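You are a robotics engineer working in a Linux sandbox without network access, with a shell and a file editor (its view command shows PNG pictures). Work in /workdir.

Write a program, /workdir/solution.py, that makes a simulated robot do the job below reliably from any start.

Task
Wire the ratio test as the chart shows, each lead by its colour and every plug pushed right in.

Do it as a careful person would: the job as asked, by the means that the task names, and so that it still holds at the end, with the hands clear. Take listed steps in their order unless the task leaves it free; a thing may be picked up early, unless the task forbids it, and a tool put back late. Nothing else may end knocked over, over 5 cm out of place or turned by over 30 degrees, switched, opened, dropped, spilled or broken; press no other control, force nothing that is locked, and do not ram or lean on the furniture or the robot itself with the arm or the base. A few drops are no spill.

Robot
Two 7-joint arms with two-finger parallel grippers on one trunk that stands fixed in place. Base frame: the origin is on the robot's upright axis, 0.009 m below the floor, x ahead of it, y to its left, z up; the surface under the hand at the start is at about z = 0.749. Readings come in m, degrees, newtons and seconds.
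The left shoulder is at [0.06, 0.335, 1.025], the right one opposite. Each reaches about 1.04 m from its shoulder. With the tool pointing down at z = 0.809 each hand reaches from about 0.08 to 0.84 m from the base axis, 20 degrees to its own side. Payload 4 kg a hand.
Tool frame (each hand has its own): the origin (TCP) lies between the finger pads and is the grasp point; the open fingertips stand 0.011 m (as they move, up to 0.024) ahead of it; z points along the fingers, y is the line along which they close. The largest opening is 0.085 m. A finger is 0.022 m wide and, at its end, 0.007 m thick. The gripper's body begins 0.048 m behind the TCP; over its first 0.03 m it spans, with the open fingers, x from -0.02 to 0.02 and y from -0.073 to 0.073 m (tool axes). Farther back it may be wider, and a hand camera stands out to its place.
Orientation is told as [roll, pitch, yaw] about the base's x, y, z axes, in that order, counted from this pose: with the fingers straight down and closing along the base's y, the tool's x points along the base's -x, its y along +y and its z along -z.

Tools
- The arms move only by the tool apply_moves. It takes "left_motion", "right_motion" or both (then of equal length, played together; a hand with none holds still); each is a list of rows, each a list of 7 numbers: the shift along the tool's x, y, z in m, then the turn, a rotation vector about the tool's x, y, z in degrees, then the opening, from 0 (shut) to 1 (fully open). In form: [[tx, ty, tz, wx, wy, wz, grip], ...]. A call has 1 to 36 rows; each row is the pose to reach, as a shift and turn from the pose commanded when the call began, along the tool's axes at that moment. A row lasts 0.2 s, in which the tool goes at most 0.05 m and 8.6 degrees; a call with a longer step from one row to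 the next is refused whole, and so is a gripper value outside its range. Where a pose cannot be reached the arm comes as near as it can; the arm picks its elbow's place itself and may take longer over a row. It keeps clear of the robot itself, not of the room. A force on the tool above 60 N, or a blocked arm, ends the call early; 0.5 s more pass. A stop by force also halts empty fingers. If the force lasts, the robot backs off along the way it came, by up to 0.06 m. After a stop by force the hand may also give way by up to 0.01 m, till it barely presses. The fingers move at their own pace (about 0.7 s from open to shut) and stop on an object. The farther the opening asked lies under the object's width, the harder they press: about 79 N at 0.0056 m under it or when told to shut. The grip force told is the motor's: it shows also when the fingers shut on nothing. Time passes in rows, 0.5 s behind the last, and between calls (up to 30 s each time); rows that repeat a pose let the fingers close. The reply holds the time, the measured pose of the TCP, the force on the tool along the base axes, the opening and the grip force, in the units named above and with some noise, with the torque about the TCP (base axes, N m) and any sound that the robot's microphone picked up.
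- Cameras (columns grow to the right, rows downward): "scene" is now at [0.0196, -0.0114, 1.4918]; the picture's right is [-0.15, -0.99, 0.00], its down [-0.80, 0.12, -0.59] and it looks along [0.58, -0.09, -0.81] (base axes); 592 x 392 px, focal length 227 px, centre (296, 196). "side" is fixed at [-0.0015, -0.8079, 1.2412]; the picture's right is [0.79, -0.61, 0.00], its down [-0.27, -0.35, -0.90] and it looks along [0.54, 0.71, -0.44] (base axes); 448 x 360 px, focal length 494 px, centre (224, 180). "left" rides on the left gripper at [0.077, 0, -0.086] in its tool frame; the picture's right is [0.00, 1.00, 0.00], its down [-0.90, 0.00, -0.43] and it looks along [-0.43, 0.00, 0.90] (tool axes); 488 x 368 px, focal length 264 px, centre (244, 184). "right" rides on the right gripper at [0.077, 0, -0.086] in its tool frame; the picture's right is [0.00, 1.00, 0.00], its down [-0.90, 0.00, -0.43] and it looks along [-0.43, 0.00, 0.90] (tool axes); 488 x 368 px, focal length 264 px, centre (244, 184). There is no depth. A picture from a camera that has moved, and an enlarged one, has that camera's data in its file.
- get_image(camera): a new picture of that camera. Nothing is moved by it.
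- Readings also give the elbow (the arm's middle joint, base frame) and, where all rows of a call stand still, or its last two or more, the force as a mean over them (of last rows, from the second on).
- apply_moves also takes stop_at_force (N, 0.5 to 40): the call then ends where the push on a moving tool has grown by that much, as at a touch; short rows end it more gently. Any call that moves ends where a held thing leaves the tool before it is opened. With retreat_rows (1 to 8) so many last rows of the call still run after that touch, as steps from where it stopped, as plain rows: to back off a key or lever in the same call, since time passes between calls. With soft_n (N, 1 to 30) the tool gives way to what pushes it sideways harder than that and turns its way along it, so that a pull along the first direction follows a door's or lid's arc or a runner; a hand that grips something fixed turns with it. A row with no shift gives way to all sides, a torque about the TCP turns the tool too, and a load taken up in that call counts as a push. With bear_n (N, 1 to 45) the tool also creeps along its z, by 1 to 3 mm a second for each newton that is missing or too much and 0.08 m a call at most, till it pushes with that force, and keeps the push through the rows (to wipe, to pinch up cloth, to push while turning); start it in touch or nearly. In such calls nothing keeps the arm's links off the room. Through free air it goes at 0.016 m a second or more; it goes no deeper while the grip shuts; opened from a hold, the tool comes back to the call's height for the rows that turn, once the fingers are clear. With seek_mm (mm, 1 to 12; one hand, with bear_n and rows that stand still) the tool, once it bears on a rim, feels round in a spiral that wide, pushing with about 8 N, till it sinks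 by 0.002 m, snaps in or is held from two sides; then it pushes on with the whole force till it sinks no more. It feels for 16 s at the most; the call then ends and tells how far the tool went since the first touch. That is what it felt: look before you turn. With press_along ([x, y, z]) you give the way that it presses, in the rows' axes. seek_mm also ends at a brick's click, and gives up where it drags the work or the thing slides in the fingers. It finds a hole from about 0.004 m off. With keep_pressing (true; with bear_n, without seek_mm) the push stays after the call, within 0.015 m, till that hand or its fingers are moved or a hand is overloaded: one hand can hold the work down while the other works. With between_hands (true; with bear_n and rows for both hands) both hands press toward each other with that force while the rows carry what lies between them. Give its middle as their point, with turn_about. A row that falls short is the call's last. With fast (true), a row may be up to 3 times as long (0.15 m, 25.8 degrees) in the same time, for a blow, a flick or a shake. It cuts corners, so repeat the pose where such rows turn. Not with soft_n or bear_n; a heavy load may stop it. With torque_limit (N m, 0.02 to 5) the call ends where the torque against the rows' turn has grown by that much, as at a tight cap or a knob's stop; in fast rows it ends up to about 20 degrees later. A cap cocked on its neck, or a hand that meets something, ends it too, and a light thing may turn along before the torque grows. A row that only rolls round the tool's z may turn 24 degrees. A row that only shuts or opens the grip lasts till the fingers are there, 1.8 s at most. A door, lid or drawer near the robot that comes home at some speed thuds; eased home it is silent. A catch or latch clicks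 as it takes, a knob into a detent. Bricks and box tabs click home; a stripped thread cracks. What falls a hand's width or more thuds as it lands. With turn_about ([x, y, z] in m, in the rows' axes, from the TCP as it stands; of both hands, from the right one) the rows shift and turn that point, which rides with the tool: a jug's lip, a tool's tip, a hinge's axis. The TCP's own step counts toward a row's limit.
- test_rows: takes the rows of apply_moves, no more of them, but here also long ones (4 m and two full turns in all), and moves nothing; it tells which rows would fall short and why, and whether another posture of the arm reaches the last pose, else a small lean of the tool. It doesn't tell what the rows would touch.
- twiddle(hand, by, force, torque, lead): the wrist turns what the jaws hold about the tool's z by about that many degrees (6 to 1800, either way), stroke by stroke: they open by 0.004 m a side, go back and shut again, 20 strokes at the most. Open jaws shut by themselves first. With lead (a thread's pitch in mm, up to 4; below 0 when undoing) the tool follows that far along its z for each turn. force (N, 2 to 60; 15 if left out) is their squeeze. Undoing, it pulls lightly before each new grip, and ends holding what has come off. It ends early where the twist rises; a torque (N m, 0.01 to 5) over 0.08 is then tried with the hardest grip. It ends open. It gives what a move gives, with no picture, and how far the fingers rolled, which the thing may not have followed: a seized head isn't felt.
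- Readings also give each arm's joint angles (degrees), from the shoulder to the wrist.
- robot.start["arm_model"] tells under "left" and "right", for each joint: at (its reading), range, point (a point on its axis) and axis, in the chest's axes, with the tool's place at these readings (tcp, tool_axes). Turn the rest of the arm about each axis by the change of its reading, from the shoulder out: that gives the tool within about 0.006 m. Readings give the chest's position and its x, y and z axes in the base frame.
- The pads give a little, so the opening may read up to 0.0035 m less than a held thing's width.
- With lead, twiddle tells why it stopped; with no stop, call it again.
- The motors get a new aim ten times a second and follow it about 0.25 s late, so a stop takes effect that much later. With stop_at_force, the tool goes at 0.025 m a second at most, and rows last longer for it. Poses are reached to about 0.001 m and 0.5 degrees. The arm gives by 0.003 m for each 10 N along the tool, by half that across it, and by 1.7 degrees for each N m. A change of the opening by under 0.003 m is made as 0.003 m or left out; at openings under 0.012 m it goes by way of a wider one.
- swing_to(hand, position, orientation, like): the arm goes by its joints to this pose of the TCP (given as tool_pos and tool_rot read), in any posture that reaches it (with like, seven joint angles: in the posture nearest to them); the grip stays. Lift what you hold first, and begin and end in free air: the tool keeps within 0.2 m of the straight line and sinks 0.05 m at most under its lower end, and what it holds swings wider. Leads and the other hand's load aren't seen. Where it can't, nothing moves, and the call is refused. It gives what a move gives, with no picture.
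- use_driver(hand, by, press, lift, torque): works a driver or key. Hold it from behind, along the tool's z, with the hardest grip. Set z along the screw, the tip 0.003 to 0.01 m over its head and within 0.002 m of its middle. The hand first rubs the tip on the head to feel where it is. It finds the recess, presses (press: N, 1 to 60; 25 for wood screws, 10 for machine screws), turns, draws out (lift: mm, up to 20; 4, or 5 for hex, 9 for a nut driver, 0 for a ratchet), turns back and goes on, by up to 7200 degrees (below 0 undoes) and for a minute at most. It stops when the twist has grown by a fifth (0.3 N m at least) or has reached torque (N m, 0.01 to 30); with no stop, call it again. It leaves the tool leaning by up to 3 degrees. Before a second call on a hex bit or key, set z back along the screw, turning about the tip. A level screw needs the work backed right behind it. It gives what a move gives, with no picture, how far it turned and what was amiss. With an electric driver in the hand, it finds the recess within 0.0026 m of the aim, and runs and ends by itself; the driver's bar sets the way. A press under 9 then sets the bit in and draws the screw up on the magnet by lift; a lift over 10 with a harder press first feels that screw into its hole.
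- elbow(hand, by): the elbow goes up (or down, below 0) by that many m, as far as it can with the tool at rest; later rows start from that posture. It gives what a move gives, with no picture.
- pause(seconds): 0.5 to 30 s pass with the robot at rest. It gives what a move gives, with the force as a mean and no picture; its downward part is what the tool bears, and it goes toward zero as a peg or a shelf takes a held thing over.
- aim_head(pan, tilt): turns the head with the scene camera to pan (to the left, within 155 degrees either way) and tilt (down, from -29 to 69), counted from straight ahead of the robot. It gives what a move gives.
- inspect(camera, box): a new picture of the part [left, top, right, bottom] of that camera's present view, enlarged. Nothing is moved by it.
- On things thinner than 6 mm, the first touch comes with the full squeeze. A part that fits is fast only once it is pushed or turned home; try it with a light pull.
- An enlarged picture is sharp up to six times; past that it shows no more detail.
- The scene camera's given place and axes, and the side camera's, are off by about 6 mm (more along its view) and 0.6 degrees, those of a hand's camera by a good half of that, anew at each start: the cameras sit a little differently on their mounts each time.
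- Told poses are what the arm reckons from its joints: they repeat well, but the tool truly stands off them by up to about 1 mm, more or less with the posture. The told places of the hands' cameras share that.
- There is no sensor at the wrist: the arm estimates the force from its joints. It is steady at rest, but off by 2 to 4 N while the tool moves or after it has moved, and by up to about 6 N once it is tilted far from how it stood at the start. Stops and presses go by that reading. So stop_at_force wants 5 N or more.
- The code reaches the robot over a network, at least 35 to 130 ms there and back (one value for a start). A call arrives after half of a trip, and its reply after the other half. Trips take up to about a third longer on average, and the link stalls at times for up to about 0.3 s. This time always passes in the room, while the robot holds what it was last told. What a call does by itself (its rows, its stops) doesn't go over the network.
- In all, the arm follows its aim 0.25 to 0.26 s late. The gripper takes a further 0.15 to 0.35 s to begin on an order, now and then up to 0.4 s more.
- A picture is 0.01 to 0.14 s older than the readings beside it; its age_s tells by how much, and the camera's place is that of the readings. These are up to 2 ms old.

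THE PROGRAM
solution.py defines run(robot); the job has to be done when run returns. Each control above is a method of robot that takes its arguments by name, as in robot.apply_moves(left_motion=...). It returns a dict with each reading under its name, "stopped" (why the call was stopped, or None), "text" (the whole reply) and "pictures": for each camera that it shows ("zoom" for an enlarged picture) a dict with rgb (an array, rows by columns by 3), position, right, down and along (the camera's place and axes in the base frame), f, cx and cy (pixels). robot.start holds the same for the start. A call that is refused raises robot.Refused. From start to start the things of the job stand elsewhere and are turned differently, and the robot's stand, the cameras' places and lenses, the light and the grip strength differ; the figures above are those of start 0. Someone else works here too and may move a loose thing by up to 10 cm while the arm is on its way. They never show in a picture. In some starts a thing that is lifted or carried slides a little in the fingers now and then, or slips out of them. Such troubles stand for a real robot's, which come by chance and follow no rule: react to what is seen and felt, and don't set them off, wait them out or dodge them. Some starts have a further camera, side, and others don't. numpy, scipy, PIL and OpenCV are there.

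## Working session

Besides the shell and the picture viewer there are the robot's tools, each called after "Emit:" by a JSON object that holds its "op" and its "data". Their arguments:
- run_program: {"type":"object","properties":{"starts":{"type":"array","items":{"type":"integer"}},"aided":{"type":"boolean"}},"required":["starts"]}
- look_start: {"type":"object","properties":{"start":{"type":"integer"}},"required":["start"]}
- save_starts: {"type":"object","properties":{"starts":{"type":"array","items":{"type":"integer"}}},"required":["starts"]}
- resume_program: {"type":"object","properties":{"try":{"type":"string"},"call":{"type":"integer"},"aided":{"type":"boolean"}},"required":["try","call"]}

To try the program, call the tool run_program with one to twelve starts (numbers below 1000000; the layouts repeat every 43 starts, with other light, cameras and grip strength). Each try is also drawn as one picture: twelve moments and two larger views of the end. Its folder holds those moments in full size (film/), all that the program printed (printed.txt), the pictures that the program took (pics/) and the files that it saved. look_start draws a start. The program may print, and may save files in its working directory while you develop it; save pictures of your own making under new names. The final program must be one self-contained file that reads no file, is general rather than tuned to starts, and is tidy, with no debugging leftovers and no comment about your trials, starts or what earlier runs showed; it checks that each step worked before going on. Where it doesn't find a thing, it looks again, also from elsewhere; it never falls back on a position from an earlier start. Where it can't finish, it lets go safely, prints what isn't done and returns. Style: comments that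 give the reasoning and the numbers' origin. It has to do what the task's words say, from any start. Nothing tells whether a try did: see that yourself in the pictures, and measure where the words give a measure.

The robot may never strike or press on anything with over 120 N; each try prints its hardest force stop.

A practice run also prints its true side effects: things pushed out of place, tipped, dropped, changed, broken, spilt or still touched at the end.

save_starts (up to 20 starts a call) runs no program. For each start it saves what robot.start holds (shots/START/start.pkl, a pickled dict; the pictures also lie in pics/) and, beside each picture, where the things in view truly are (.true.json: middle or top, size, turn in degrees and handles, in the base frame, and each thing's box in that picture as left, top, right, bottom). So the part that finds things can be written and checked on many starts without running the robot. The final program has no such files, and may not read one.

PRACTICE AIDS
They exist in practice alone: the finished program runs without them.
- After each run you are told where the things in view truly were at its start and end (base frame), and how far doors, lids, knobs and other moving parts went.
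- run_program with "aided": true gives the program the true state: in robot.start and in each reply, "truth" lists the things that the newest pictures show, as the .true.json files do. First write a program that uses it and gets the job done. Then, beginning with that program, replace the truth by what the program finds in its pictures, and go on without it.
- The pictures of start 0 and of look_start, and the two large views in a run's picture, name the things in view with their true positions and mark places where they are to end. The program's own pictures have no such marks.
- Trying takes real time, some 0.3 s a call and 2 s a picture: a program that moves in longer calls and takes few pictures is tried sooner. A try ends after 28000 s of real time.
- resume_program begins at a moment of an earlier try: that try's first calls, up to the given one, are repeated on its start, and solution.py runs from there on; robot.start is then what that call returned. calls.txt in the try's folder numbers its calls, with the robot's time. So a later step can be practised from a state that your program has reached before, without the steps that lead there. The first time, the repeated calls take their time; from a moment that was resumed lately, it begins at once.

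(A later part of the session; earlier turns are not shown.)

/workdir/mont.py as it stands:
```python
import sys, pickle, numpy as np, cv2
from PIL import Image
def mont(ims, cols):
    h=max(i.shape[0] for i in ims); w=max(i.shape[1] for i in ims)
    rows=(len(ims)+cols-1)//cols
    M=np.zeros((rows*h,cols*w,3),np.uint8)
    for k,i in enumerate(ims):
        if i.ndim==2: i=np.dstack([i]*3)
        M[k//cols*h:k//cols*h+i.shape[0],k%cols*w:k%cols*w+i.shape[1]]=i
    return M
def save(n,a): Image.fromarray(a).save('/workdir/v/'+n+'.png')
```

```bash
cd /workdir && cat src/c_arm.py
```

```text
from b_leads import *  #DEV

FULL_OPENING = 0.085
FINGERTIP = 0.0232  # ahead of the TCP, with the fingers nearly shut
PAD = 0.011         # half a finger's width
GRIP = 0.0195       # the gripped plug's axis, ahead of the TCP
DOWN = np.diag([1.0, -1.0, -1.0])


def pose_at(point, heading, tilt, roll=0.0):
    """A hand's pose: where its grip point is, the side its camera is on (heading), how far
    the fingers point from straight down to that side (tilt), and its sideways lean (roll)."""
    return np.array([*point, heading, tilt, roll], float)


def shifted(pose, by):
    return pose + [*by, 0, 0, 0]


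def tool_frame(pose):
    """TCP and tool axes (as columns) of a pose."""
    axes = Rotation.from_euler("ZXY", [pose[3], pose[5], -pose[4]], degrees=True).as_matrix() @ DOWN
    return pose[:3] - GRIP * axes[:, 2], axes


def between(poses, step, turn):
    """Poses along the straight legs that join these, at most `step` m and `turn` degrees apart."""
    for a, b in zip(poses, poses[1:]):
        angle = 1.1 * max(length((b - a)[3:]), abs(b[3] - a[3]) + 0.5 * abs(b[4] - a[4]))
        count = max(1, int(np.ceil(max((length((b - a)[:3]) + GRIP * np.radians(angle)) / step, angle / turn))))
        yield from np.linspace(a, b, count + 1)[1:]


class Trouble(Exception):
    """A step didn't work."""


class Arm:
    """Kinematics of one arm, to foresee the postures that a way would lead it through."""

    def __init__(self, start, side):
        model, chest = start["arm_model"][side], np.array(start["chest position"])
        self.zero, self.limits = np.radians(model["at"]), np.radians(model["range"])
        self.points, self.tcp = np.array(model["point"]) + chest, np.array(model["tcp"]) + chest
        self.axes = np.array([np.array(axis) / length(axis) for axis in model["axis"]])
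        self.tool = Rotation.from_matrix(np.array(model["tool_axes"]).T).as_matrix()

    def forward(self, joints):
        """TCP, tool axes, and each joint's place and axis."""
        turns = Rotation.from_rotvec(self.axes * (joints - self.zero)[:, None]).as_matrix()
        turn, shift, points, axes = np.eye(3), np.zeros(3), [], []
        for point, axis, own in zip(self.points, self.axes, turns):
            points.append(turn @ point + shift)
            axes.append(turn @ axis)
            turn = turn @ own
            shift = points[-1] - turn @ point
        return turn @ self.tcp + shift, turn @ self.tool, np.array(points), np.array(axes)

    def solve(self, pose, joints, rounds):
        """Joints for a pose by least joint motion, as the robot picks them; and their places."""
        tcp, tool = tool_frame(pose)
        for _ in range(rounds):
            at, turned, points, axes = self.forward(joints)
            miss = np.r_[tcp - at, cv2.Rodrigues(tool @ turned.T)[0].ravel()]
            jacobian = np.hstack([np.cross(axes, at - points), axes]).T
            change = jacobian.T @ np.linalg.solve(jacobian @ jacobian.T + 1e-4 * np.eye(6), miss)
            joints = joints + change / max(1.0, np.abs(change).max() / 0.4)
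        return joints, points

    def strain(self, joints, poses):
        """How awkward a way is, and the joints at its end. 0 is easy; from 1 on a joint is at
        its limit, or the forearm is at the robot's own columns or down at the bench."""
        worst = 0.0
        for pose in between(poses, 0.06, 14):
            joints, points = self.solve(pose, joints, 2)
            room = np.minimum(joints - self.limits[:, 0], self.limits[:, 1] - joints).min()
            forearm = np.linspace(points[3], points[5], 4)
            mast = np.linalg.norm(forearm[:, :2], axis=1).min()
            column = length(np.abs(points[5, :2]) - np.abs(self.points[0, :2]))
            worst = max(worst, (17 - np.degrees(room)) / 15, (0.2 - mast) / 0.06,
                        (0.19 - column) / 0.05, (1.0 - points[3, 2]) / 0.08)
        return worst, joints


class Hand:
    """One hand: where it is, its camera, and its moves in base coordinates."""

    def __init__(self, robot, side):
        self.robot, self.side, self.reading = robot, side, robot.start
        self.arm, self.camera = Arm(robot.start, side), Camera(robot, side)
        self.opening, self.heading = FULL_OPENING, 0.0
        out = 1 if side == "left" else -1
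        # At rest the hand is outside the head's view of the bench and the other arm's way,
        # with every joint near the middle of its range.
        self.rest = pose_at([0.40, 0.62 * out, 1.05], 20 * out, 10)
        self.rest_joints = self.arm.solve(self.rest, np.radians([-40, 10, 0, 90, 0, 65, 20]), 30)[0]
        self.notice(robot.start)
        self.camera.attach(*self.frame())

    def told(self, name):
        return np.array(self.reading[f"{self.side}_{name}"])

    def notice(self, reply):
        self.reading = reply
        self.camera.carrier = self.frame()
        return reply

    def frame(self):
        turn = Rotation.from_euler("xyz", self.told("tool_rot"), degrees=True).as_matrix()
        return self.told("tool_pos"), turn @ np.diag([-1.0, 1.0, -1.0])

    def pose(self):
        tcp, axes = self.frame()
        heading, roll, tilt = Rotation.from_matrix(axes @ DOWN).as_euler("ZXY", degrees=True)
        return pose_at(tcp + GRIP * axes[:, 2], self.heading + wrap(heading - self.heading), -tilt, roll)

    def joints(self):
        return np.radians(self.told("joint angles"))

    def send(self, poses, **options):
        tcp, axes = self.frame()
        rows = []
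        for pose in poses:
            goal, turned = tool_frame(pose)
            turn = Rotation.from_matrix(axes.T @ turned).as_rotvec(degrees=True)
            rows.append([float(v) for v in (*axes.T @ (goal - tcp), *turn, self.opening / FULL_OPENING)])
        reply = self.notice(self.robot.apply_moves(**{f"{self.side}_motion": rows}, **options))
        self.heading = (self.heading + poses[-1][3]) / 2 if reply["stopped"] else poses[-1][3]
        log("  mv", self.side[0], len(rows), poses[-1].round(3), "err", ((self.pose() - poses[-1]) * [1e3, 1e3, 1e3, 1, 1, 1]).round(1), "F", self.told("ft_force"), self.told("opening"), self.told("joint angles").round().astype(int), (reply["stopped"] or "")[:70], reply.get("heard", ""), reply["time_s"])  #LOG
        return reply

    def go(self, *poses, step=0.04):
        """Through free air, by way of these poses."""
        way = list(between([self.pose(), *poses], step, 8.4))
        for first in range(0, len(way), 36):
            reply = self.send(way[first:first + 36])
            if reply["stopped"]:
                raise Trouble(reply["stopped"])
        if length((self.pose() - poses[-1])[:3]) > 0.015:
            raise Trouble(f"the {self.side} hand didn't get where it should")

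    def feel(self, by, force, step=0.002):
        """Slowly on by this shift till the push has grown by `force`; the reply."""
        start = self.pose()
        count = min(36, int(np.ceil(length(by) / step)))
        return self.send(np.linspace(start, shifted(start, by), count + 1)[1:], stop_at_force=force)

    def fingers(self, opening, by=(0, 0, 0)):
        self.opening = opening
        self.send([shifted(self.pose(), by)] * 4)
        return float(self.told("opening"))

    def swing_to_rest(self):
        """Into the rest posture by the joints, which undoes any twist of the arm."""
        tcp, axes = tool_frame(self.rest)
        angles = Rotation.from_matrix(axes @ np.diag([-1.0, 1.0, -1.0])).as_euler("xyz", degrees=True)
        self.notice(self.robot.swing_to(hand=self.side, position=tcp.tolist(), orientation=angles.tolist(),
                                        like=np.degrees(self.rest_joints).tolist()))
        self.heading = self.rest[3]
        log("  swing", self.side, self.told("joint angles"), self.reading["time_s"])  #LOG


class Camera:
    """One camera, with its mounting error once that is measured."""

    def __init__(self, robot, name):
        self.robot, self.name, self.mount = robot, name, np.zeros(6)
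        self.whole = robot.start["pictures"][name]
        self.carrier = self.carrier_then = (np.zeros(3), np.eye(3))

    def attach(self, origin, axes):
        """Notes where the hand that carries the camera stood for the last whole picture."""
        self.carrier_then = (origin, axes)

    def take(self):
        self.whole = self.robot.get_image(camera=self.name)["pictures"][self.name]
        self.attach(*self.carrier)
        return Picture(self.whole, self.mount)

    def view(self):
        """The camera as it stands now, without taking a picture."""
        turn = self.carrier[1] @ self.carrier_then[1].T
        data = dict(self.whole, **{axis: turn @ self.whole[axis] for axis in ("right", "down", "along")})
        data["position"] = self.carrier[0] + turn @ (self.whole["position"] - self.carrier_then[0])
        return Picture(data, self.mount)

    def enlarge(self, pixel, times):
        size = np.array(self.whole["rgb"].shape[1::-1])
        part = (size / times).round()
        corner = np.clip(pixel - part / 2, 0, size - part).round()
        box = [int(v) for v in (*corner, *corner + part)]
        return Picture(self.robot.inspect(camera=self.name, box=box)["pictures"]["zoom"], self.mount)

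    def zoom(self, point, times):
        return self.enlarge(self.view().project(point), times)

    def cover(self, points, focal):
        """Enlarged pictures of that focal length (px) which together show all these points.
        They overlap by more than a socket's width."""
        view = self.view()
        size = np.array(view.rgb.shape[1::-1])
        pixels = np.clip(view.project(points), 0, size)
        low, high, part = pixels.min(axis=0), pixels.max(axis=0), size * view.f / focal
        overlap = 0.04 * view.f
        counts = np.ceil((high - low - overlap) / (part - overlap)).astype(int)
        middles = [np.linspace(a + p / 2, b - p / 2, n) if n > 1 else [(a + b) / 2]
                   for a, b, p, n in zip(low, high, part, counts)]
        return [self.enlarge(np.array(m), focal / view.f) for m in itertools.product(*middles)]


# The nearly shut gripper as blocks: from and to behind the fingertips, from and to along
# the tool's x, and the half width along its y (m). The last two are the camera and the
# connector opposite it.
GRIPPER = np.array([
    (0.000, 0.010, -0.011, 0.011, 0.019), (0.010, 0.035, -0.011, 0.011, 0.024),
    (0.035, 0.044, -0.014, 0.014, 0.035), (0.044, 0.056, -0.020, 0.020, 0.044),
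    (0.056, 0.068, -0.020, 0.020, 0.051), (0.068, 0.080, -0.020, 0.020, 0.058),
    (0.080, 0.125, -0.030, 0.030, 0.067), (0.110, 0.330, -0.045, 0.045, 0.045),
    (0.095, 0.140, 0.030, 0.105, 0.018), (0.130, 0.180, -0.070, 0.000, 0.025)])


def gripper_gap(pose, points):
    """Least distance of these points from the gripper in this pose; below 0 inside it."""
    tcp, axes = tool_frame(pose)
    x, y, z = ((points - tcp) @ axes).T[:, :, None]
    behind = FINGERTIP - z
    return float(np.max([GRIPPER[:, 0] - behind, behind - GRIPPER[:, 1], GRIPPER[:, 2] - x,
                         x - GRIPPER[:, 3], abs(y) - GRIPPER[:, 4]], axis=0).min())


def finger_drop(pose, opening):
    """How far the lowest corner of the fingertips lies under the grip point."""
    axes = tool_frame(pose)[1]
    return float(np.abs(axes[2]) @ [PAD, opening / 2 + 0.007, FINGERTIP - GRIP])
```

```bash
cd /workdir && cat src/d_bench.py src/z_dev.py build.py dv.py
```

```text
from c_arm import *  #DEV

SOCKETS = ("STANDARD S1", "STANDARD S2", "COMPARATOR NK", "COMPARATOR NL", "COMPARATOR XK",
           "COMPARATOR XL", "BURDEN OUT", "BURDEN IN", "UNDER TEST S1", "UNDER TEST S2")
SOCKET_IS_RED = [True, False, True, False, True, False, False, True, True, False]
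PITCH = 0.040
# Per instrument: its sockets, and at that pitch its width, its reach in front of and behind
# the sockets, and the height of its panel (m).
INSTRUMENTS = (((0, 1), 0.115, 0.035, 0.081, 0.075), ((2, 3, 4, 5), 0.198, 0.032, 0.092, 0.066),
               ((6, 7), 0.095, 0.033, 0.082, 0.066), ((8, 9), 0.105, 0.035, 0.081, 0.075))


def print_pattern(pictures, sheet):
    """What is printed on a panel at the sheet's height, free of light and cast."""
    pattern = np.zeros(sheet.shape, np.float32)
    for picture in pictures:
        drawn, seen = sheet.draw(picture, picture.rgb[..., 1])
        logs = np.log(drawn + 15)
        fine, coarse = (cv2.GaussianBlur(logs, (0, 0), blur / sheet.cell) for blur in (0.0012, 0.004))
        pattern[seen] = np.clip(fine - coarse, -0.2, 0.2)[seen]
    return pattern


class Instrument:
    """One of the four boxes. Its origin is the middle of its sockets; it heads away from the robot."""

    def __init__(self, spec, places, scale, pictures):
        self.numbers = spec[0]
        self.width, self.front, self.back, self.height = np.array(spec[1:]) * scale
        own = places[list(self.numbers)]
        self.origin, self.heading = own.mean(axis=0), heading_of(own[0] - own[-1]) - 90
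        self.offsets = dict(zip(self.numbers, (own - self.origin) @ level(self.heading + 90)))
        self.pattern = print_pattern(pictures, self.panel(self.origin, self.heading, 0))

    def at(self, back, left, up=0.0):
        return self.origin + back * level(self.heading) + left * level(self.heading + 90) + up * UP

    def corners(self, up):
        return np.array([self.at(back, side * self.width / 2, up) for back, side in
                         ((-self.front, 1), (-self.front, -1), (self.back, -1), (self.back, 1))])

    def shell(self):
        """Points on the box's rim and top, for the gripper to keep clear of."""
        top = self.corners(0.0)
        rim = [np.linspace(a, b, int(length(b - a) / 0.008)) for a, b in zip(top, np.roll(top, 1, axis=0))]
        face = np.linspace(np.linspace(top[0], top[1], 7), np.linspace(top[3], top[2], 7), 5).reshape(-1, 3)
        return np.vstack([*rim, face, face - 0.035 * UP])

    def panel(self, origin, heading, margin):
        return Sheet(origin + (self.back - self.front) / 2 * level(heading), heading,
                     self.front + self.back - 0.016 + 2 * margin, self.width - 0.016 + 2 * margin, 0.001)

    def match(self, pictures, origin, heading, reach):
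        """Best fit of the panel's print within `reach` of there: (score, origin, heading)."""
        sheet = self.panel(origin, heading, reach)
        scores = cv2.matchTemplate(print_pattern(pictures, sheet), self.pattern, cv2.TM_CCORR)
        best = np.array(np.unravel_index(scores.argmax(), scores.shape))
        shift = (best - (np.array(scores.shape) - 1) / 2) * sheet.cell @ sheet.axes
        return float(scores.max() / np.square(self.pattern).sum()), origin + shift, heading

    def follow(self, pictures):
        """Finds the box again by its panel's print; tells how far its sockets have moved."""
        def best(origin, heading, turns, reach):
            return max((self.match(pictures, origin, heading + t, reach) for t in turns), key=lambda m: m[0])
        found = here = self.match(pictures, self.origin, self.heading, 0.0)
        if here[0] < 0.75:
            found = best(self.origin, self.heading, range(-4, 5), 0.008)
        if found[0] < 0.5:
            found = best(self.origin, self.heading, range(-42, 43, 3), 0.12)
            found = best(*found[1:], np.arange(-2, 2.1, 0.5), 0.004)
        log("   follow", self.numbers, round(here[0], 2), round(found[0], 2), ((found[1] - self.origin) * 1e3).round(1), round(found[2] - self.heading, 1))  #LOG
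        if found[0] < max(0.3, here[0] + 0.08):
            return 0.0
        before = self.corners(0)
        _, self.origin, self.heading = found
        return float(np.linalg.norm(self.corners(0) - before, axis=1)[:2].max())


def adjust(sights, places, cameras):
    """Fits the sockets' places and the cameras' mounts to all sights of the sockets, each
    (camera, picture data, socket numbers, pixels). The mounts are held toward zero by their
    told errors: 6 mm and 0.6 degrees for the head, about half of that for the hands."""
    spread = np.concatenate([np.repeat([0.006, 0.0105], 3) * (1 if c.name == "scene" else 0.5) for c in cameras])

    def unpack(x):
        return x[:places.size].reshape(-1, 3), dict(zip(cameras, x[places.size:].reshape(-1, 6)))

    def misses(x):
        points, mounts = unpack(x)
        seen = [(Picture(data, mounts[camera]).project(points[numbers]) - pixels).ravel() / 0.4
                for camera, data, numbers, pixels in sights]
        flat = [np.diff(points[list(spec[0]), 2]) / 0.0002 for spec in INSTRUMENTS]
        return np.concatenate([*seen, *flat, x[places.size:] / spread])

    fit = optimize.least_squares(misses, np.r_[places.ravel(), 0 * spread], x_scale=0.001)
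    fit = optimize.least_squares(misses, fit.x, x_scale=0.001, loss="cauchy", f_scale=3.0)
    points, mounts = unpack(fit.x)
    for camera in cameras:
        camera.mount = mounts[camera]
        log(" mount", camera.name, (camera.mount[:3] * 1e3).round(1), np.degrees(camera.mount[3:]).round(2))  #LOG
    log(" rms px", (0.4 * np.sqrt(np.mean(fit.fun ** 2))).round(2), (0.4 * np.abs(fit.fun).max()).round(2), [len(s[2]) for s in sights])  #LOG
    return points, 0.4 * np.abs(fit.fun).max()


class Bench:
    """What is known of the bench: the instruments, the height of the mat, and the leads on it."""

    def __init__(self, robot, hands):
        self.robot, self.hands, self.head = robot, hands, Camera(robot, "scene")
        self.seated = {}  # socket number: colour of the plug that is home in it

    def aim(self, pan, tilt):
        self.robot.aim_head(pan=float(pan), tilt=float(np.clip(tilt, -29, 69)))
        self.head.take()

    def sockets_from_head(self, sheet):
        """The ten sockets from left to right, at the sheet's height, and the pictures."""
        corners = sheet.point(list(itertools.product(*((0, n) for n in sheet.shape))))
        pictures, discs = self.head.cover(corners, 950), []
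        for picture in pictures:
            for place, is_red in find_discs(picture, sheet):
                if all(length(place - other) > 0.01 for other, _ in discs):
                    discs.append((place, is_red))
        pairs = [(a, b) for a, b in itertools.permutations(discs, 2)
                 if a[1] != b[1] and a[0][1] > b[0][1] and abs(length(a[0] - b[0]) / PITCH - 1) < 0.18]
        row = [disc for pair in sorted(pairs, key=lambda pair: -pair[0][0][1]) for disc in pair]
        if [is_red for _, is_red in row] != SOCKET_IS_RED:
            raise Trouble("the ten sockets aren't all in view")
        return np.array([place for place, _ in row]), pictures

    @staticmethod
    def sight(camera, picture, places):
        """Where this picture shows the sockets. Those of one colour are 8 cm apart or more, so
        a disc within 3.5 cm of a socket's rough place is that socket."""
        low, high = places.min(axis=0), places.max(axis=0)
        sheet = Sheet((low + high) / 2, 0, *(high - low)[:2] + 0.1, 0.001)
        numbers, pixels = [], []
        for place, is_red in find_discs(picture, sheet):
            away = np.linalg.norm(places - place, axis=1) + (np.array(SOCKET_IS_RED) != is_red)
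            if away.min() < 0.035 and length(place - picture.position) < 0.0014 * picture.f:
                numbers.append(int(away.argmin()))
                pixels.append(picture.project(disc_centre(picture, place)[0]))
        return camera, picture.data, numbers, np.reshape(pixels, (-1, 2))

    def survey(self):
        """Finds the sockets roughly by the head, then exactly, and with them the cameras'
        mounts, from views of both hands at different turns and tilts."""
        # The sheet's height is a first guess only: a bench with low boxes on it.
        places, _ = self.sockets_from_head(Sheet([0.62, 0, 0.81], 0, 0.5, 1.15, 0.001))
        self.middle = places.mean(axis=0)
        self.heading = heading_of(places[:4].mean(axis=0) - places[6:].mean(axis=0)) - 90
        self.aim(heading_of(self.middle) / 2 + self.heading / 2, 55)
        sights = []
        for hand, out in zip(self.hands, (1, -1)):
            for along, turn, tilt in ((0.2, 50, 25), (0.15, 0, 68), (-0.1, -10, 62), (0.0, -70, 25)):
                target = places[np.argsort(abs((places - self.middle) @ level(self.heading + 90) - along * out))[:4]]
                pose = pose_at([0, 0, 0], self.heading + turn * out, tilt)
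                tcp, axes = tool_frame(pose)
                # The camera's axis meets the sockets at 0.24 m: they pass clear over the fingers.
                pose[:3] = target.mean(axis=0) - tcp - axes @ ([0.077, 0, -0.086] + 0.24 * np.array([-0.43, 0, 0.9]))
                hand.go(pose)
                hand.go(pose)
                sights.append(self.sight(hand.camera, hand.camera.take(), places))
            hand.go(hand.rest)
        pictures = self.head.cover(self.field(), 900)
        sights += [self.sight(self.head, picture, places) for picture in pictures]
        counts = np.bincount([n for sight in sights if sight[0] is not self.head for n in sight[2]], minlength=10)
        places, worst = adjust(sights, places, [self.head, *(hand.camera for hand in self.hands)])
        if counts.min() < 2 or worst > 4:
            raise Trouble("the views of the sockets don't agree")
        self.scale = np.mean(np.linalg.norm(places[::2] - places[1::2], axis=1)) / PITCH
        self.instruments = [Instrument(spec, places, self.scale, pictures) for spec in INSTRUMENTS]
        self.z = float(np.mean([box.origin[2] - box.height for box in self.instruments]))
        log(" scale", self.scale, "z", self.z, [(b.origin.round(4).tolist(), round(b.heading, 1)) for b in self.instruments], counts)  #LOG
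        self.mat = self.mat_against_white(pictures[0])

    def field(self):
        """Corners of the part of the bench that holds the instruments and the leads."""
        ahead, left = level(self.heading), level(self.heading + 90)
        return np.array([self.middle + back * ahead + side * half * left + up * UP
                         for back, half, up in ((0.11, 0.42, 0.0), (-0.31, 0.46, -0.07)) for side in (1, -1)])

    def mat_against_white(self, picture):
        def pixels(sheets):
            return np.vstack([drawn[seen] for drawn, seen in (sheet.draw(picture) for sheet in sheets)])
        panels = pixels(box.panel(box.origin, box.heading, 0) for box in self.instruments)
        return mat_colour(pixels([self.floor_sheet(0.004)])) / np.percentile(panels, 60, axis=0)

    def floor_sheet(self, cell):
        middle = self.middle - 0.15 * level(self.heading)
        return Sheet([*middle[:2], self.z + PLUG_RADIUS], self.heading, 0.5, 1.05, cell)

    def box_of(self, number):
        return next(box for box in self.instruments if number in box.numbers)

    def socket(self, number):
        box = self.box_of(number)
        return box.at(0, box.offsets[number])

    def obstacles(self):
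        """Points on everything rigid that the gripper has to keep clear of."""
        plugs = [self.socket(number) + PLUG_RADIUS * level(angle) + up * UP for number in self.seated
                 for angle in range(0, 360, 45) for up in (0.01, 0.03)]
        return np.vstack([*(box.shell() for box in self.instruments), *plugs])

    def labels(self, pictures, sheet):
        """Colour labels of the bench top on this sheet; the instruments count as unseen."""
        merged = np.full(sheet.shape, UNSEEN, np.uint8)
        for picture in pictures:
            free = np.ones(sheet.shape, np.uint8)
            for box in self.instruments:
                corners = np.vstack([box.corners(0), box.corners(-box.height)]) - picture.position
                shadow = picture.position + corners * (sheet.middle[2] - picture.position[2]) / corners[:, 2:]
                cv2.fillConvexPoly(free, cv2.convexHull(np.int32(sheet.cells(shadow)[:, ::-1].round())), 0)
            labels = label_colours(picture, sheet, self.mat, free > 0)
            merged = np.where((free > 0) & (labels != UNSEEN), labels, merged)
        return merged

    def look(self):
        """A new look from the head, with the hands at rest."""
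        self.pictures = self.head.cover(self.field(), 900)
        for box in self.instruments:
            box.follow(self.pictures)
        self.sheet = self.floor_sheet(0.001)
        self.map = self.labels(self.pictures, self.sheet)
        mat = cv2.morphologyEx(np.uint8(self.map == MAT), cv2.MORPH_OPEN, np.ones((9, 9), np.uint8))
        self.top = cv2.fillConvexPoly(np.zeros_like(mat), cv2.convexHull(cv2.findNonZero(mat)), 1) > 0
        dump("map", self.map)  #LOG


import pickle, traceback
np.set_printoptions(suppress=True, linewidth=200)
_L = {"n": 0, "pic": 0, "f": None, "calls": 0}
PAL = np.uint8([[255,0,0],[0,0,0],[255,220,0],[0,80,255],[255,255,255],[90,150,90],[128,0,128]])
def log(*a):
    if _L["f"] is None: _L["f"] = open("log.txt", "w")
    print(f"[{_L['calls']}|{_L['pic']}]", *a, file=_L["f"], flush=True)
def dump(name, labels):
    cv2.imwrite(f"d{_L['pic']:03d}_{name}.png", PAL[labels][..., ::-1])
def mark(picture, pts):
    log("MARK", [(round(float(u), 1), round(float(v), 1)) for u, v in pts])
def spy(*a): pass
class _Tap:
    def __init__(s, r): s.r = r; s.start = r.start; s.Refused = r.Refused
    def __getattr__(s, k):
        f = getattr(s.r, k)
        def g(**kw):
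            rep = f(**kw); _L["calls"] += 1
            if rep.get("pictures"):
                _L["pic"] += 1
                d = dict(list(rep["pictures"].values())[0], camera=kw["camera"], truth=rep.get("truth"), last={k: v for k, v in _L.get("last", {}).items() if k not in ("pictures", "truth", "text")})
                d["rgb"] = cv2.imencode(".jpg", d["rgb"], [cv2.IMWRITE_JPEG_QUALITY, 97, cv2.IMWRITE_JPEG_SAMPLING_FACTOR, cv2.IMWRITE_JPEG_SAMPLING_FACTOR_444])[1]
                with open("pics.pkl", "ab") as o: pickle.dump(d, o)
            elif "time_s" in rep: _L["last"] = rep
            return rep
        return g
_run = run
def run(robot):
    try: _run(_Tap(robot))
    except Exception: print(traceback.format_exc()[-900:])
import sys,glob,re
final='final' in sys.argv
out=''
for f in sorted(glob.glob('/workdir/src/[a-y]_*.py')):
    t=''.join(l for l in open(f) if '#DEV' not in l and not(final and '#LOG' in l))
    out+=t.strip('\n')+'\n\n\n'
out=out.rstrip('\n')+'\n'
if not final: out+=open('/workdir/src/z_dev.py').read()+'\n'+'\n'.join(a for a in sys.argv[1:])+'\n'
open('/workdir/solution.py','w').write(out); compile(out,'s','exec'); print(len(out.split('\n')),'lines')
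import sys,glob,re,builtins; sys.path.insert(0,'/workdir/src')
from mont import *
np.set_printoptions(suppress=True,linewidth=200)
builtins.log=print; builtins.dump=builtins.mark=builtins.spy=lambda *a:None
PAL=np.uint8([[255,0,0],[0,0,0],[255,220,0],[0,80,255],[255,255,255],[90,150,90],[128,0,128]])
def rundir(s): return sorted(glob.glob(f'/workdir/runs/{s}' if '_' in str(s) else f'/workdir/runs/*_start{s}'))[-1]
def pics(s):
    out=[None]
    with open(rundir(s)+'/pics.pkl','rb') as f:
        while True:
            try: d=pickle.load(f)
            except EOFError: return out
            d['rgb']=cv2.imdecode(d['rgb'],1); out.append(d)
def marked(s):
    P=pics(s)
    for l in open(rundir(s)+'/log.txt'):
        m=re.match(r'\[\d+\|(\d+)\] MARK (.*)',l)
        if m:
            for u,v in eval(m[2]): cv2.drawMarker(P[int(m[1])]['rgb'],(round(u),round(v)),(0,255,255),0,9,1)
    for i,p in enumerate(P):
        if p: cv2.putText(p['rgb'],f'{s}:{i}',(5,22),0,0.7,(255,255,0),2)
    return P
if __name__=='__main__':
    # dv.py cols scale start:sel start:sel ...   sel = list of numbers | head | pin | wide [+slice]
    ims=[]
    for a in sys.argv[3:]:
        s,sel=a.split(':',1); P=marked(s)
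        m=re.match(r'(head|pin|wide|all)(.*)',sel)
        if m:
            k=m[1]; I=[i for i,p in enumerate(P) if p and (k=='all' or (k=='head')==(p['camera']=='scene') and (k=='head' or (p['f']>1000)==(k=='pin')))]
            I=eval('I'+m[2])
        else: I=eval('['+sel+']')
        for i in I:
            im=P[i]['rgb']
            if m and m[1]=='pin': im=im[:,134:354]
            ims.append(cv2.resize(im,None,fx=float(sys.argv[2]),fy=float(sys.argv[2]),interpolation=cv2.INTER_AREA))
    save('a',mont(ims,int(sys.argv[1])))
```

```bash
cd /workdir && cat src/e_job.py; cat runs/009_start5/log.txt | cut -c1-260
```

```text
from d_bench import *  #DEV

WIRING = {RED: (0, 2), BLACK: (1, 3), YELLOW: (4, 8), BLUE: (7, 9), WHITE: (5, 6)}
PICK_TILT = -15.0
PICK_OPENING = 0.020


def find_pin(picture, expected):
    """The gold pin in an enlarged picture of the held plug, where it points straight down:
    the pixel of its tip, and the row where the plug's body begins to hide it."""
    rgb = cv2.GaussianBlur(np.float32(picture.rgb), (0, 0), 1.2)
    hue = chroma(rgb)
    rgb[..., [0, 2]] /= np.exp(np.median(hue.reshape(-1, 2), axis=0))  # mostly grey fingers
    red, green, blue = np.moveaxis(rgb, -1, 0)
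    gold = np.clip(np.minimum(red - blue, 1.3 * (green - blue)) - 2 * np.maximum(green - red, 0)
                   - 2 * np.maximum(red - 1.6 * green, 0), 0, None)
    half = round(PIN_RADIUS * picture.f / length(expected - picture.position))
    core = cv2.blur(gold, (2 * half - 5, 1))
    side = cv2.blur(gold, (7, 1))
    ridge = core - np.minimum(np.roll(side, half + 9, axis=1), np.roll(side, -half - 9, axis=1))
    narrow = core - (np.roll(side, half + 6, axis=1) + np.roll(side, -half - 6, axis=1)) / 2
    u, v = picture.project(expected).round().astype(int)
    window = np.zeros(gold.shape, bool)
    window[max(v - 9 * half, 0):v + 4 * half, max(u - 2 * half, 0):u + 2 * half] = True
    strength = cv2.blur(narrow, (1, half)) * window
    row, column = np.unravel_index(strength.argmax(), gold.shape)
    if strength[row, column] < 15:
        return None
    on = ridge[:, column] > 0.42 * strength[row, column]
    runs = ndimage.label(ndimage.binary_closing(on, np.ones(5)))[0]
    rows = np.flatnonzero(runs == runs[row])
    end = gold[max(rows[-1] - half, rows[0]):rows[-1] + 1, column - half - 5:column + half + 6].mean(axis=0)
    inside = np.flatnonzero(end > 0.35 * end.max())
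    middle = column - half - 5 + (inside[0] + inside[-1]) / 2
    log("   pin", round(float(strength[row, column])), (u, v), middle, rows[-1], rows[0], len(inside))  #LOG
    mark(picture, [(middle, rows[-1]), (middle, rows[0])])  #LOG
    return np.array([middle, rows[-1] + 0.5]), rows[0] - 0.5


def find_ring(picture, near, scale):
    """The socket's bright metal ring within 7 mm of `near`, or None."""
    sheet = Sheet(near, 0, 0.026, 0.026, 0.0002)
    green = np.log(sheet.draw(picture, cv2.GaussianBlur(picture.rgb[..., 1], (0, 0), 1))[0] + 15)
    hole, ring, disc = (ring_means(green, sheet.cell, a * scale, b * scale, 12)
                        for a, b in ((0.0015, 0.0021), (0.0025, 0.003), (0.0035, 0.0045)))
    score = np.sort(ring - np.maximum(hole, disc), axis=0)[2:8].mean(axis=0)
    score[np.linalg.norm(sheet.points() - near, axis=-1) > 0.007] = 0
    log("   ring", score.max().round(2))  #LOG
    if score.max() < 0.15:
        return None
    return sheet.point(ndimage.center_of_mass(np.clip(score - 0.7 * score.max(), 0, None)))


class Held:
    """How a plug sits in the fingers. The pads keep it in the tool's x-z plane, where it can
    slide along itself, lie deeper or shallower, and turn."""

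    def __init__(self, hand, scale, depth):
        self.hand, self.scale = hand, scale
        self.state, self.aside = np.array([0.0, depth, 0.0]), 0.0

    def local(self, along, across=0.0, state=None):
        """A point of the plug from the TCP in tool axes; `across` counts away from the hand."""
        slide, depth, turn = self.state if state is None else state
        angle = np.radians(turn - PICK_TILT)
        axis, normal = np.array([-np.cos(angle), 0, np.sin(angle)]), np.array([np.sin(angle), 0, np.cos(angle)])
        return [0, self.aside, GRIP] + (along * self.scale + slide) * axis + (across * self.scale + depth) * normal

    def tip(self):
        tcp, axes = self.hand.frame()
        return tcp + axes @ self.local(TIP)

    def upright(self, tip, heading):
        """The hand's pose that has the plug point straight down with its tip there."""
        pose = pose_at([0, 0, 0], heading, 90 + PICK_TILT - np.clip(self.state[2], -6, 15))
        tcp, axes = tool_frame(pose)
        return shifted(pose, tip - tcp - axes @ self.local(TIP))

    def measure(self, touch=None):
        """Updates the plug's place from a close picture, which is returned. The length of pin
        that shows tells the turn, and then the tip's row the slide. `touch` is (hand's frame,
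        height) of a moment when the tip stood on a panel, which adds the depth."""
        picture = self.hand.camera.zoom(self.tip() - 0.004 * self.hand.frame()[1][:, 0], 5.5)
        seen = find_pin(picture, self.tip())
        if seen is None:
            raise Trouble("the held plug's pin doesn't show")
        tcp, axes = self.hand.frame()
        size = length(self.tip() - picture.position) / picture.f

        def misses(state):
            def row(along, across):
                return picture.project(tcp + axes @ self.local(along, across, state))[1]
            out = [(row(TIP - 0.0005, -0.0013) - seen[0][1]) * size / 0.0001,
                   (row(SHOULDER, -PLUG_RADIUS) - seen[1]) * size / 0.0003,
                   *(state - self.state) / [0.002, 0.0008, 3.0]]
            if touch:
                (then, then_axes), z = touch
                out.append(((then + then_axes @ self.local(TIP, 0, state))[2] - z) / 0.0002)
            return out
        self.state = optimize.least_squares(misses, self.state, x_scale=[0.001, 0.001, 1]).x
        self.aside += (seen[0][0] - picture.project(self.tip())[0]) * size
        log("   held", (self.state * [1e3, 1e3, 1]).round(1), round(self.aside * 1e3, 1), np.round(misses(self.state), 1))  #LOG
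        return picture


class Job:
    def __init__(self, robot):
        self.robot = robot
        self.hands = [Hand(robot, "left"), Hand(robot, "right")]
        self.bench = Bench(robot, self.hands)

    def raised(self, pose, height):
        return np.r_[pose[:2], self.bench.z + height, pose[3:]]

    def way_to_pick(self, grip):
        """Over the grip, then down to where the hand's camera looks straight down on it."""
        look = pose_at([*grip[:2] - 0.02 * level(grip[3])[:2], self.bench.z + 0.075], grip[3], 10, grip[5])
        return [self.raised(look, 0.24), look]

    def way_to_socket(self, grip, number, heading):
        socket, back = self.bench.socket(number), -level(heading)
        over = pose_at(socket + TIP * UP, heading, 90 + PICK_TILT)
        return [self.raised(grip, 0.1), shifted(over, 0.12 * back + 0.06 * UP),
                shifted(over, 0.07 * UP), shifted(over, 0.015 * UP)]

    def way_to_rest(self, hand, pose):
        back = -tool_frame(pose)[1][:, 2]
        clear = pose_at(pose[:3] + 0.13 * back + 0.05 * UP, pose[3], 25)
        return [shifted(pose, 0.025 * back), clear, self.raised(clear, 0.25), hand.rest]

    def plan(self, grip, number):
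        """The hand, its grip pose and its heading at the socket that strain the arm least."""
        plans, obstacles = [], self.bench.obstacles()
        for hand, winding in itertools.product(self.hands, (-360, 0, 360)):
            own = np.r_[grip[:3], wrap(grip[3]) + winding, grip[4:]]
            if abs(own[3]) > 230:
                continue
            picking, joints = hand.arm.strain(hand.joints(), [hand.rest, *self.way_to_pick(own), own])
            for turn in (0, -12, 12, -24, 24, -36, 36):
                heading = self.bench.box_of(number).heading + turn
                way = self.way_to_socket(own, number, heading)
                home = shifted(way[-1], -0.031 * UP)
                plugging = hand.arm.strain(joints, [own, *way, home, *self.way_to_rest(hand, home)[:2]])[0]
                cost = (sum(s ** 2 + 10 * (s > 1) for s in (picking, plugging)) + abs(turn) / 40
                        + 5 * (gripper_gap(home, obstacles) < 0.002) + 0.3 * length((own - hand.rest)[:3])
                        + abs(own[3]) / 1000)
                plans.append((cost, hand, own, heading))
                if plugging < 0.3 and cost < 5:
                    break
        cost, hand, own, heading = min(plans, key=lambda plan: plan[0])
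        log("  plan", hand.side, own.round(3), round(heading), round(cost, 2))  #LOG
        return hand, own, heading

    def pick(self, hand, colour, grip):
        bench = self.bench
        hand.opening = PICK_OPENING
        hand.go(*self.way_to_pick(grip))
        sheet = Sheet(grip[:3], grip[3], 0.14, 0.14, 0.0005)
        labels = bench.labels([hand.camera.take()], sheet)
        dump("near", labels)  #LOG
        plugs = [p for p in find_plugs(labels, sheet, colour, True) if length(p[0] - grip[:3]) < 0.02]
        if not plugs:
            raise Trouble("the plug isn't where it lay")
        place, heading, score = plugs[0]
        log("   near", ((place - grip[:3]) * 1e3).round(1), round(wrap(heading + 180 - grip[3]), 1), round(score, 2))  #LOG
        grip = pose_at(place, grip[3] + wrap(heading + 180 - grip[3]), *grip[4:])
        down = self.raised(grip, finger_drop(grip, PICK_OPENING))
        hand.go(shifted(down, 0.04 * UP), shifted(down, 0.02 * UP), step=0.02)
        hand.go(shifted(down, 0.014 * UP))
        hand.feel(-0.024 * UP, 6, step=0.003)
        log("   touch", round((hand.pose()[2] - down[2]) * 1e3, 1))  #LOG
        touched = hand.pose()[2]
        width = hand.fingers(0.0, 0.0005 * UP)
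        if not 0.009 < width < 0.0155:
            raise Trouble("the fingers didn't close on the plug")
        depth = hand.pose()[2] - touched + finger_drop(grip, PICK_OPENING) - PLUG_RADIUS * bench.scale
        return Held(hand, bench.scale, depth)

    def plug_in(self, held, number, heading):
        hand, bench = held.hand, self.bench
        hand.go(*self.way_to_socket(hand.pose(), number, heading), step=0.025)
        touch = None
        for attempt in range(5):
            socket = bench.socket(number)
            hand.go(held.upright(socket + 0.014 * UP, heading))
            picture = held.measure(touch)
            ring = find_ring(picture, socket, bench.scale)
            if ring is None:
                raise Trouble("the socket doesn't show")
            mark(picture, [picture.project(ring)])  #LOG
            log("   ring off", ((ring - socket) * 1e3).round(1))  #LOG
            for _ in range(3):
                hand.go(held.upright(ring + 0.004 * UP, heading), step=0.005)
                if length((held.tip() - ring)[:2]) < 0.0004:
                    break
            spy(self, hand, ring)  #LOG
            reply = hand.feel(-0.014 * UP, 8, step=0.0015)
            sunk = ring[2] - held.tip()[2]
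            log("   sunk", attempt, round(sunk * 1e3, 1), (np.array([level(heading), level(heading + 90)]) @ (held.tip() - ring) * 1e3).round(1))  #LOG
            if sunk > 0.004:
                reply = hand.feel(-0.05 * UP, 18)
                log("   home", round((ring[2] - held.tip()[2]) * 1e3, 1), reply.get("heard"))  #LOG
                if "snap" in reply["text"]:
                    return
            touch = (hand.frame(), ring[2])
            hand.go(shifted(hand.pose(), (0.004 + max(sunk, 0)) * UP))
        raise Trouble("the plug doesn't go in")

    def to_rest(self, hand):
        pose = hand.pose()
        hand.go(*(self.way_to_rest(hand, pose) if pose[4] > 45 else [self.raised(pose, 0.25), hand.rest]))
        if np.abs(hand.joints() - hand.rest_joints).max() > np.radians(30):
            hand.swing_to_rest()

    def work(self):
        bench = self.bench
        for hand in self.hands:
            hand.swing_to_rest()
        bench.survey()
        left = level(bench.heading + 90)
        for colour in ORDER:
            for _ in range(3):
                free = [n for n in WIRING[colour] if n not in bench.seated]
                if not free:
                    break
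                bench.look()
                plugs = find_plugs(bench.map, bench.sheet, colour, bench.top)
                log(COLOURS[colour], [(p[0].round(3).tolist(), round(p[1]), round(p[2], 2)) for p in plugs[:4]])  #LOG
                plugs = sorted(plugs[:len(free)], key=lambda p: -p[0] @ left)
                if not plugs:
                    break
                number, plug = max(zip(free, plugs), key=lambda c: (bench.socket(c[0]) - c[1][0]) @ left * (1 if c[0] == free[0] else -1))
                hand, grip, heading = self.plan(pose_at(plug[0], plug[1] + 180, PICK_TILT), number)
                gap = gripper_gap(grip, bench.obstacles())
                if gap < 0:
                    print("blocked", COLOURS[colour], gap)
                    break
                try:
                    self.plug_in(self.pick(hand, colour, grip), number, heading)
                    bench.seated[number] = colour
                except Trouble as trouble:
                    print(COLOURS[colour], number, trouble)
                    log("TROUBLE", trouble)  #LOG
                hand.fingers(PICK_OPENING)
                self.to_rest(hand)
        bench.look()
        print(bench.seated)


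ORDER = [RED, BLACK, YELLOW, BLUE, WHITE]


def run(robot):
    Job(robot).work()
[1|0]   swing left [-41.9  11.5   2.1  90.2  -4.9  69.   25.5] 6.7
[2|0]   swing right [-43.2  11.6   0.3  90.   -4.2  69.1  24.5] 13.4
[11|7]   mv l 15 [ 0.578  0.096  0.921 43.369 25.     0.   ] err [ 1.   1.3  1.5  0.1 -0.4 -0.1] F [-2.1 -0.4  1.5] 0.0852 [ 32  37 -10  80  34  65 -99]   21.5
[12|7]   mv l 1 [ 0.578  0.096  0.921 43.369 25.     0.   ] err [-0.  -1.  -0.2  0.2  0.   0.3] F [-0.5 -0.9  0.2] 0.0852 [ 33  38 -10  80  34  65 -99]   23.0
[14|8]   mv l 10 [ 0.488  0.058  0.876 -6.631 68.     0.   ] err [ 0.5 -0.3 -0.  -0.   0.2 -0.1] F [-1.5 -2.2  2.7] 0.0852 [  43   52  -26  140  125   89 -175]   26.1
[15|8]   mv l 1 [ 0.488  0.058  0.876 -6.631 68.     0.   ] err [ 0.   0.2 -0.6 -0.1 -0.2 -0. ] F [-0.3 -2.4  3.8] 0.0852 [  41   52  -28  140  124   90 -174]   26.9
[17|9]   mv l 5 [  0.482  -0.112   0.885 -16.631  62.      0.   ] err [-0.   0.9  0.1 -0.1  0.2  0. ] F [-1.7 -2.1  3.7] 0.0852 [  45   48  -34  118  120   72 -148]   29.3
[18|9]   mv l 1 [  0.482  -0.112   0.885 -16.631  62.      0.   ] err [-0.1  0.  -0.1 -0.1  0.2  0. ] F [-2.6 -1.8  3.6] 0.0852 [  45   49  -34  118  120   72 -148]   30.1
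[20|10]   mv l 11 [  0.559  -0.054   0.921 -76.631  25.      0.   ] err [-0.8 -0.9  0.   0.3  0.  -0.4] F [-1.   0.2 -0.6] 0.0852 [  35   37   12   81  146  -52 -111]   34.1
[21|10]   mv l 1 [  0.559  -0.054   0.921 -76.631  25.      0.   ] err [ 0.3 -0.1  0.2 -0.1 -0.2  0.1] F [-0.8 -1.   1.2] 0.0852 [  35   37   12   81  146  -51 -111]   34.8
[23|11]   mv l 19 [ 0.4   0.62  1.05 20.   10.    0.  ] err [-1.3  0.1 -1.   0.1  0.2 -0.2] F [-0.4 -2.4  1.3] 0.0852 [   0   16   58   92  160  -72 -139]   39.4
[24|11]   mv r 11 [  0.536  -0.259   0.921 -56.631  25.      0.   ] err [-0.7  0.5 -0.1  0.1  0.1 -0.2] F [-2.4 -0.2 -1.4] 0.0852 [ 41  27  22 100  19  51 -89]   42.3
[25|11]   mv r 1 [  0.536  -0.259   0.921 -56.631  25.      0.   ] err [ 0.1 -0.2  0.7  0.1 -0.2  0.1] F [-2.5  0.3 -1.6] 0.0852 [ 40  27  22 100  18  51 -88]   43.1
[27|12]   mv r 10 [ 0.463 -0.196  0.876 -6.631 68.     0.   ] err [11.  -8.8  7.3 -7.5 -6.2  0. ] F [-2.6  0.3  0. ] 0.0852 [  19   55  -54  145  106  103 -172]   47.9
```

View /workdir/start0/pics/000_scene.png

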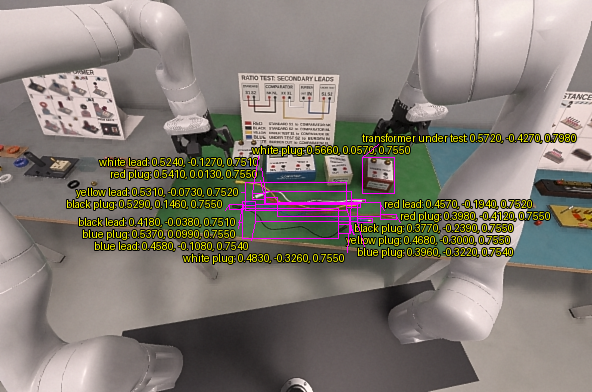

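```bash
cd /workdir; python3 dv.py 3 0.7 5:1,2,3,4,5,6,8,9,10,11,12
```

```text
(no output)
```

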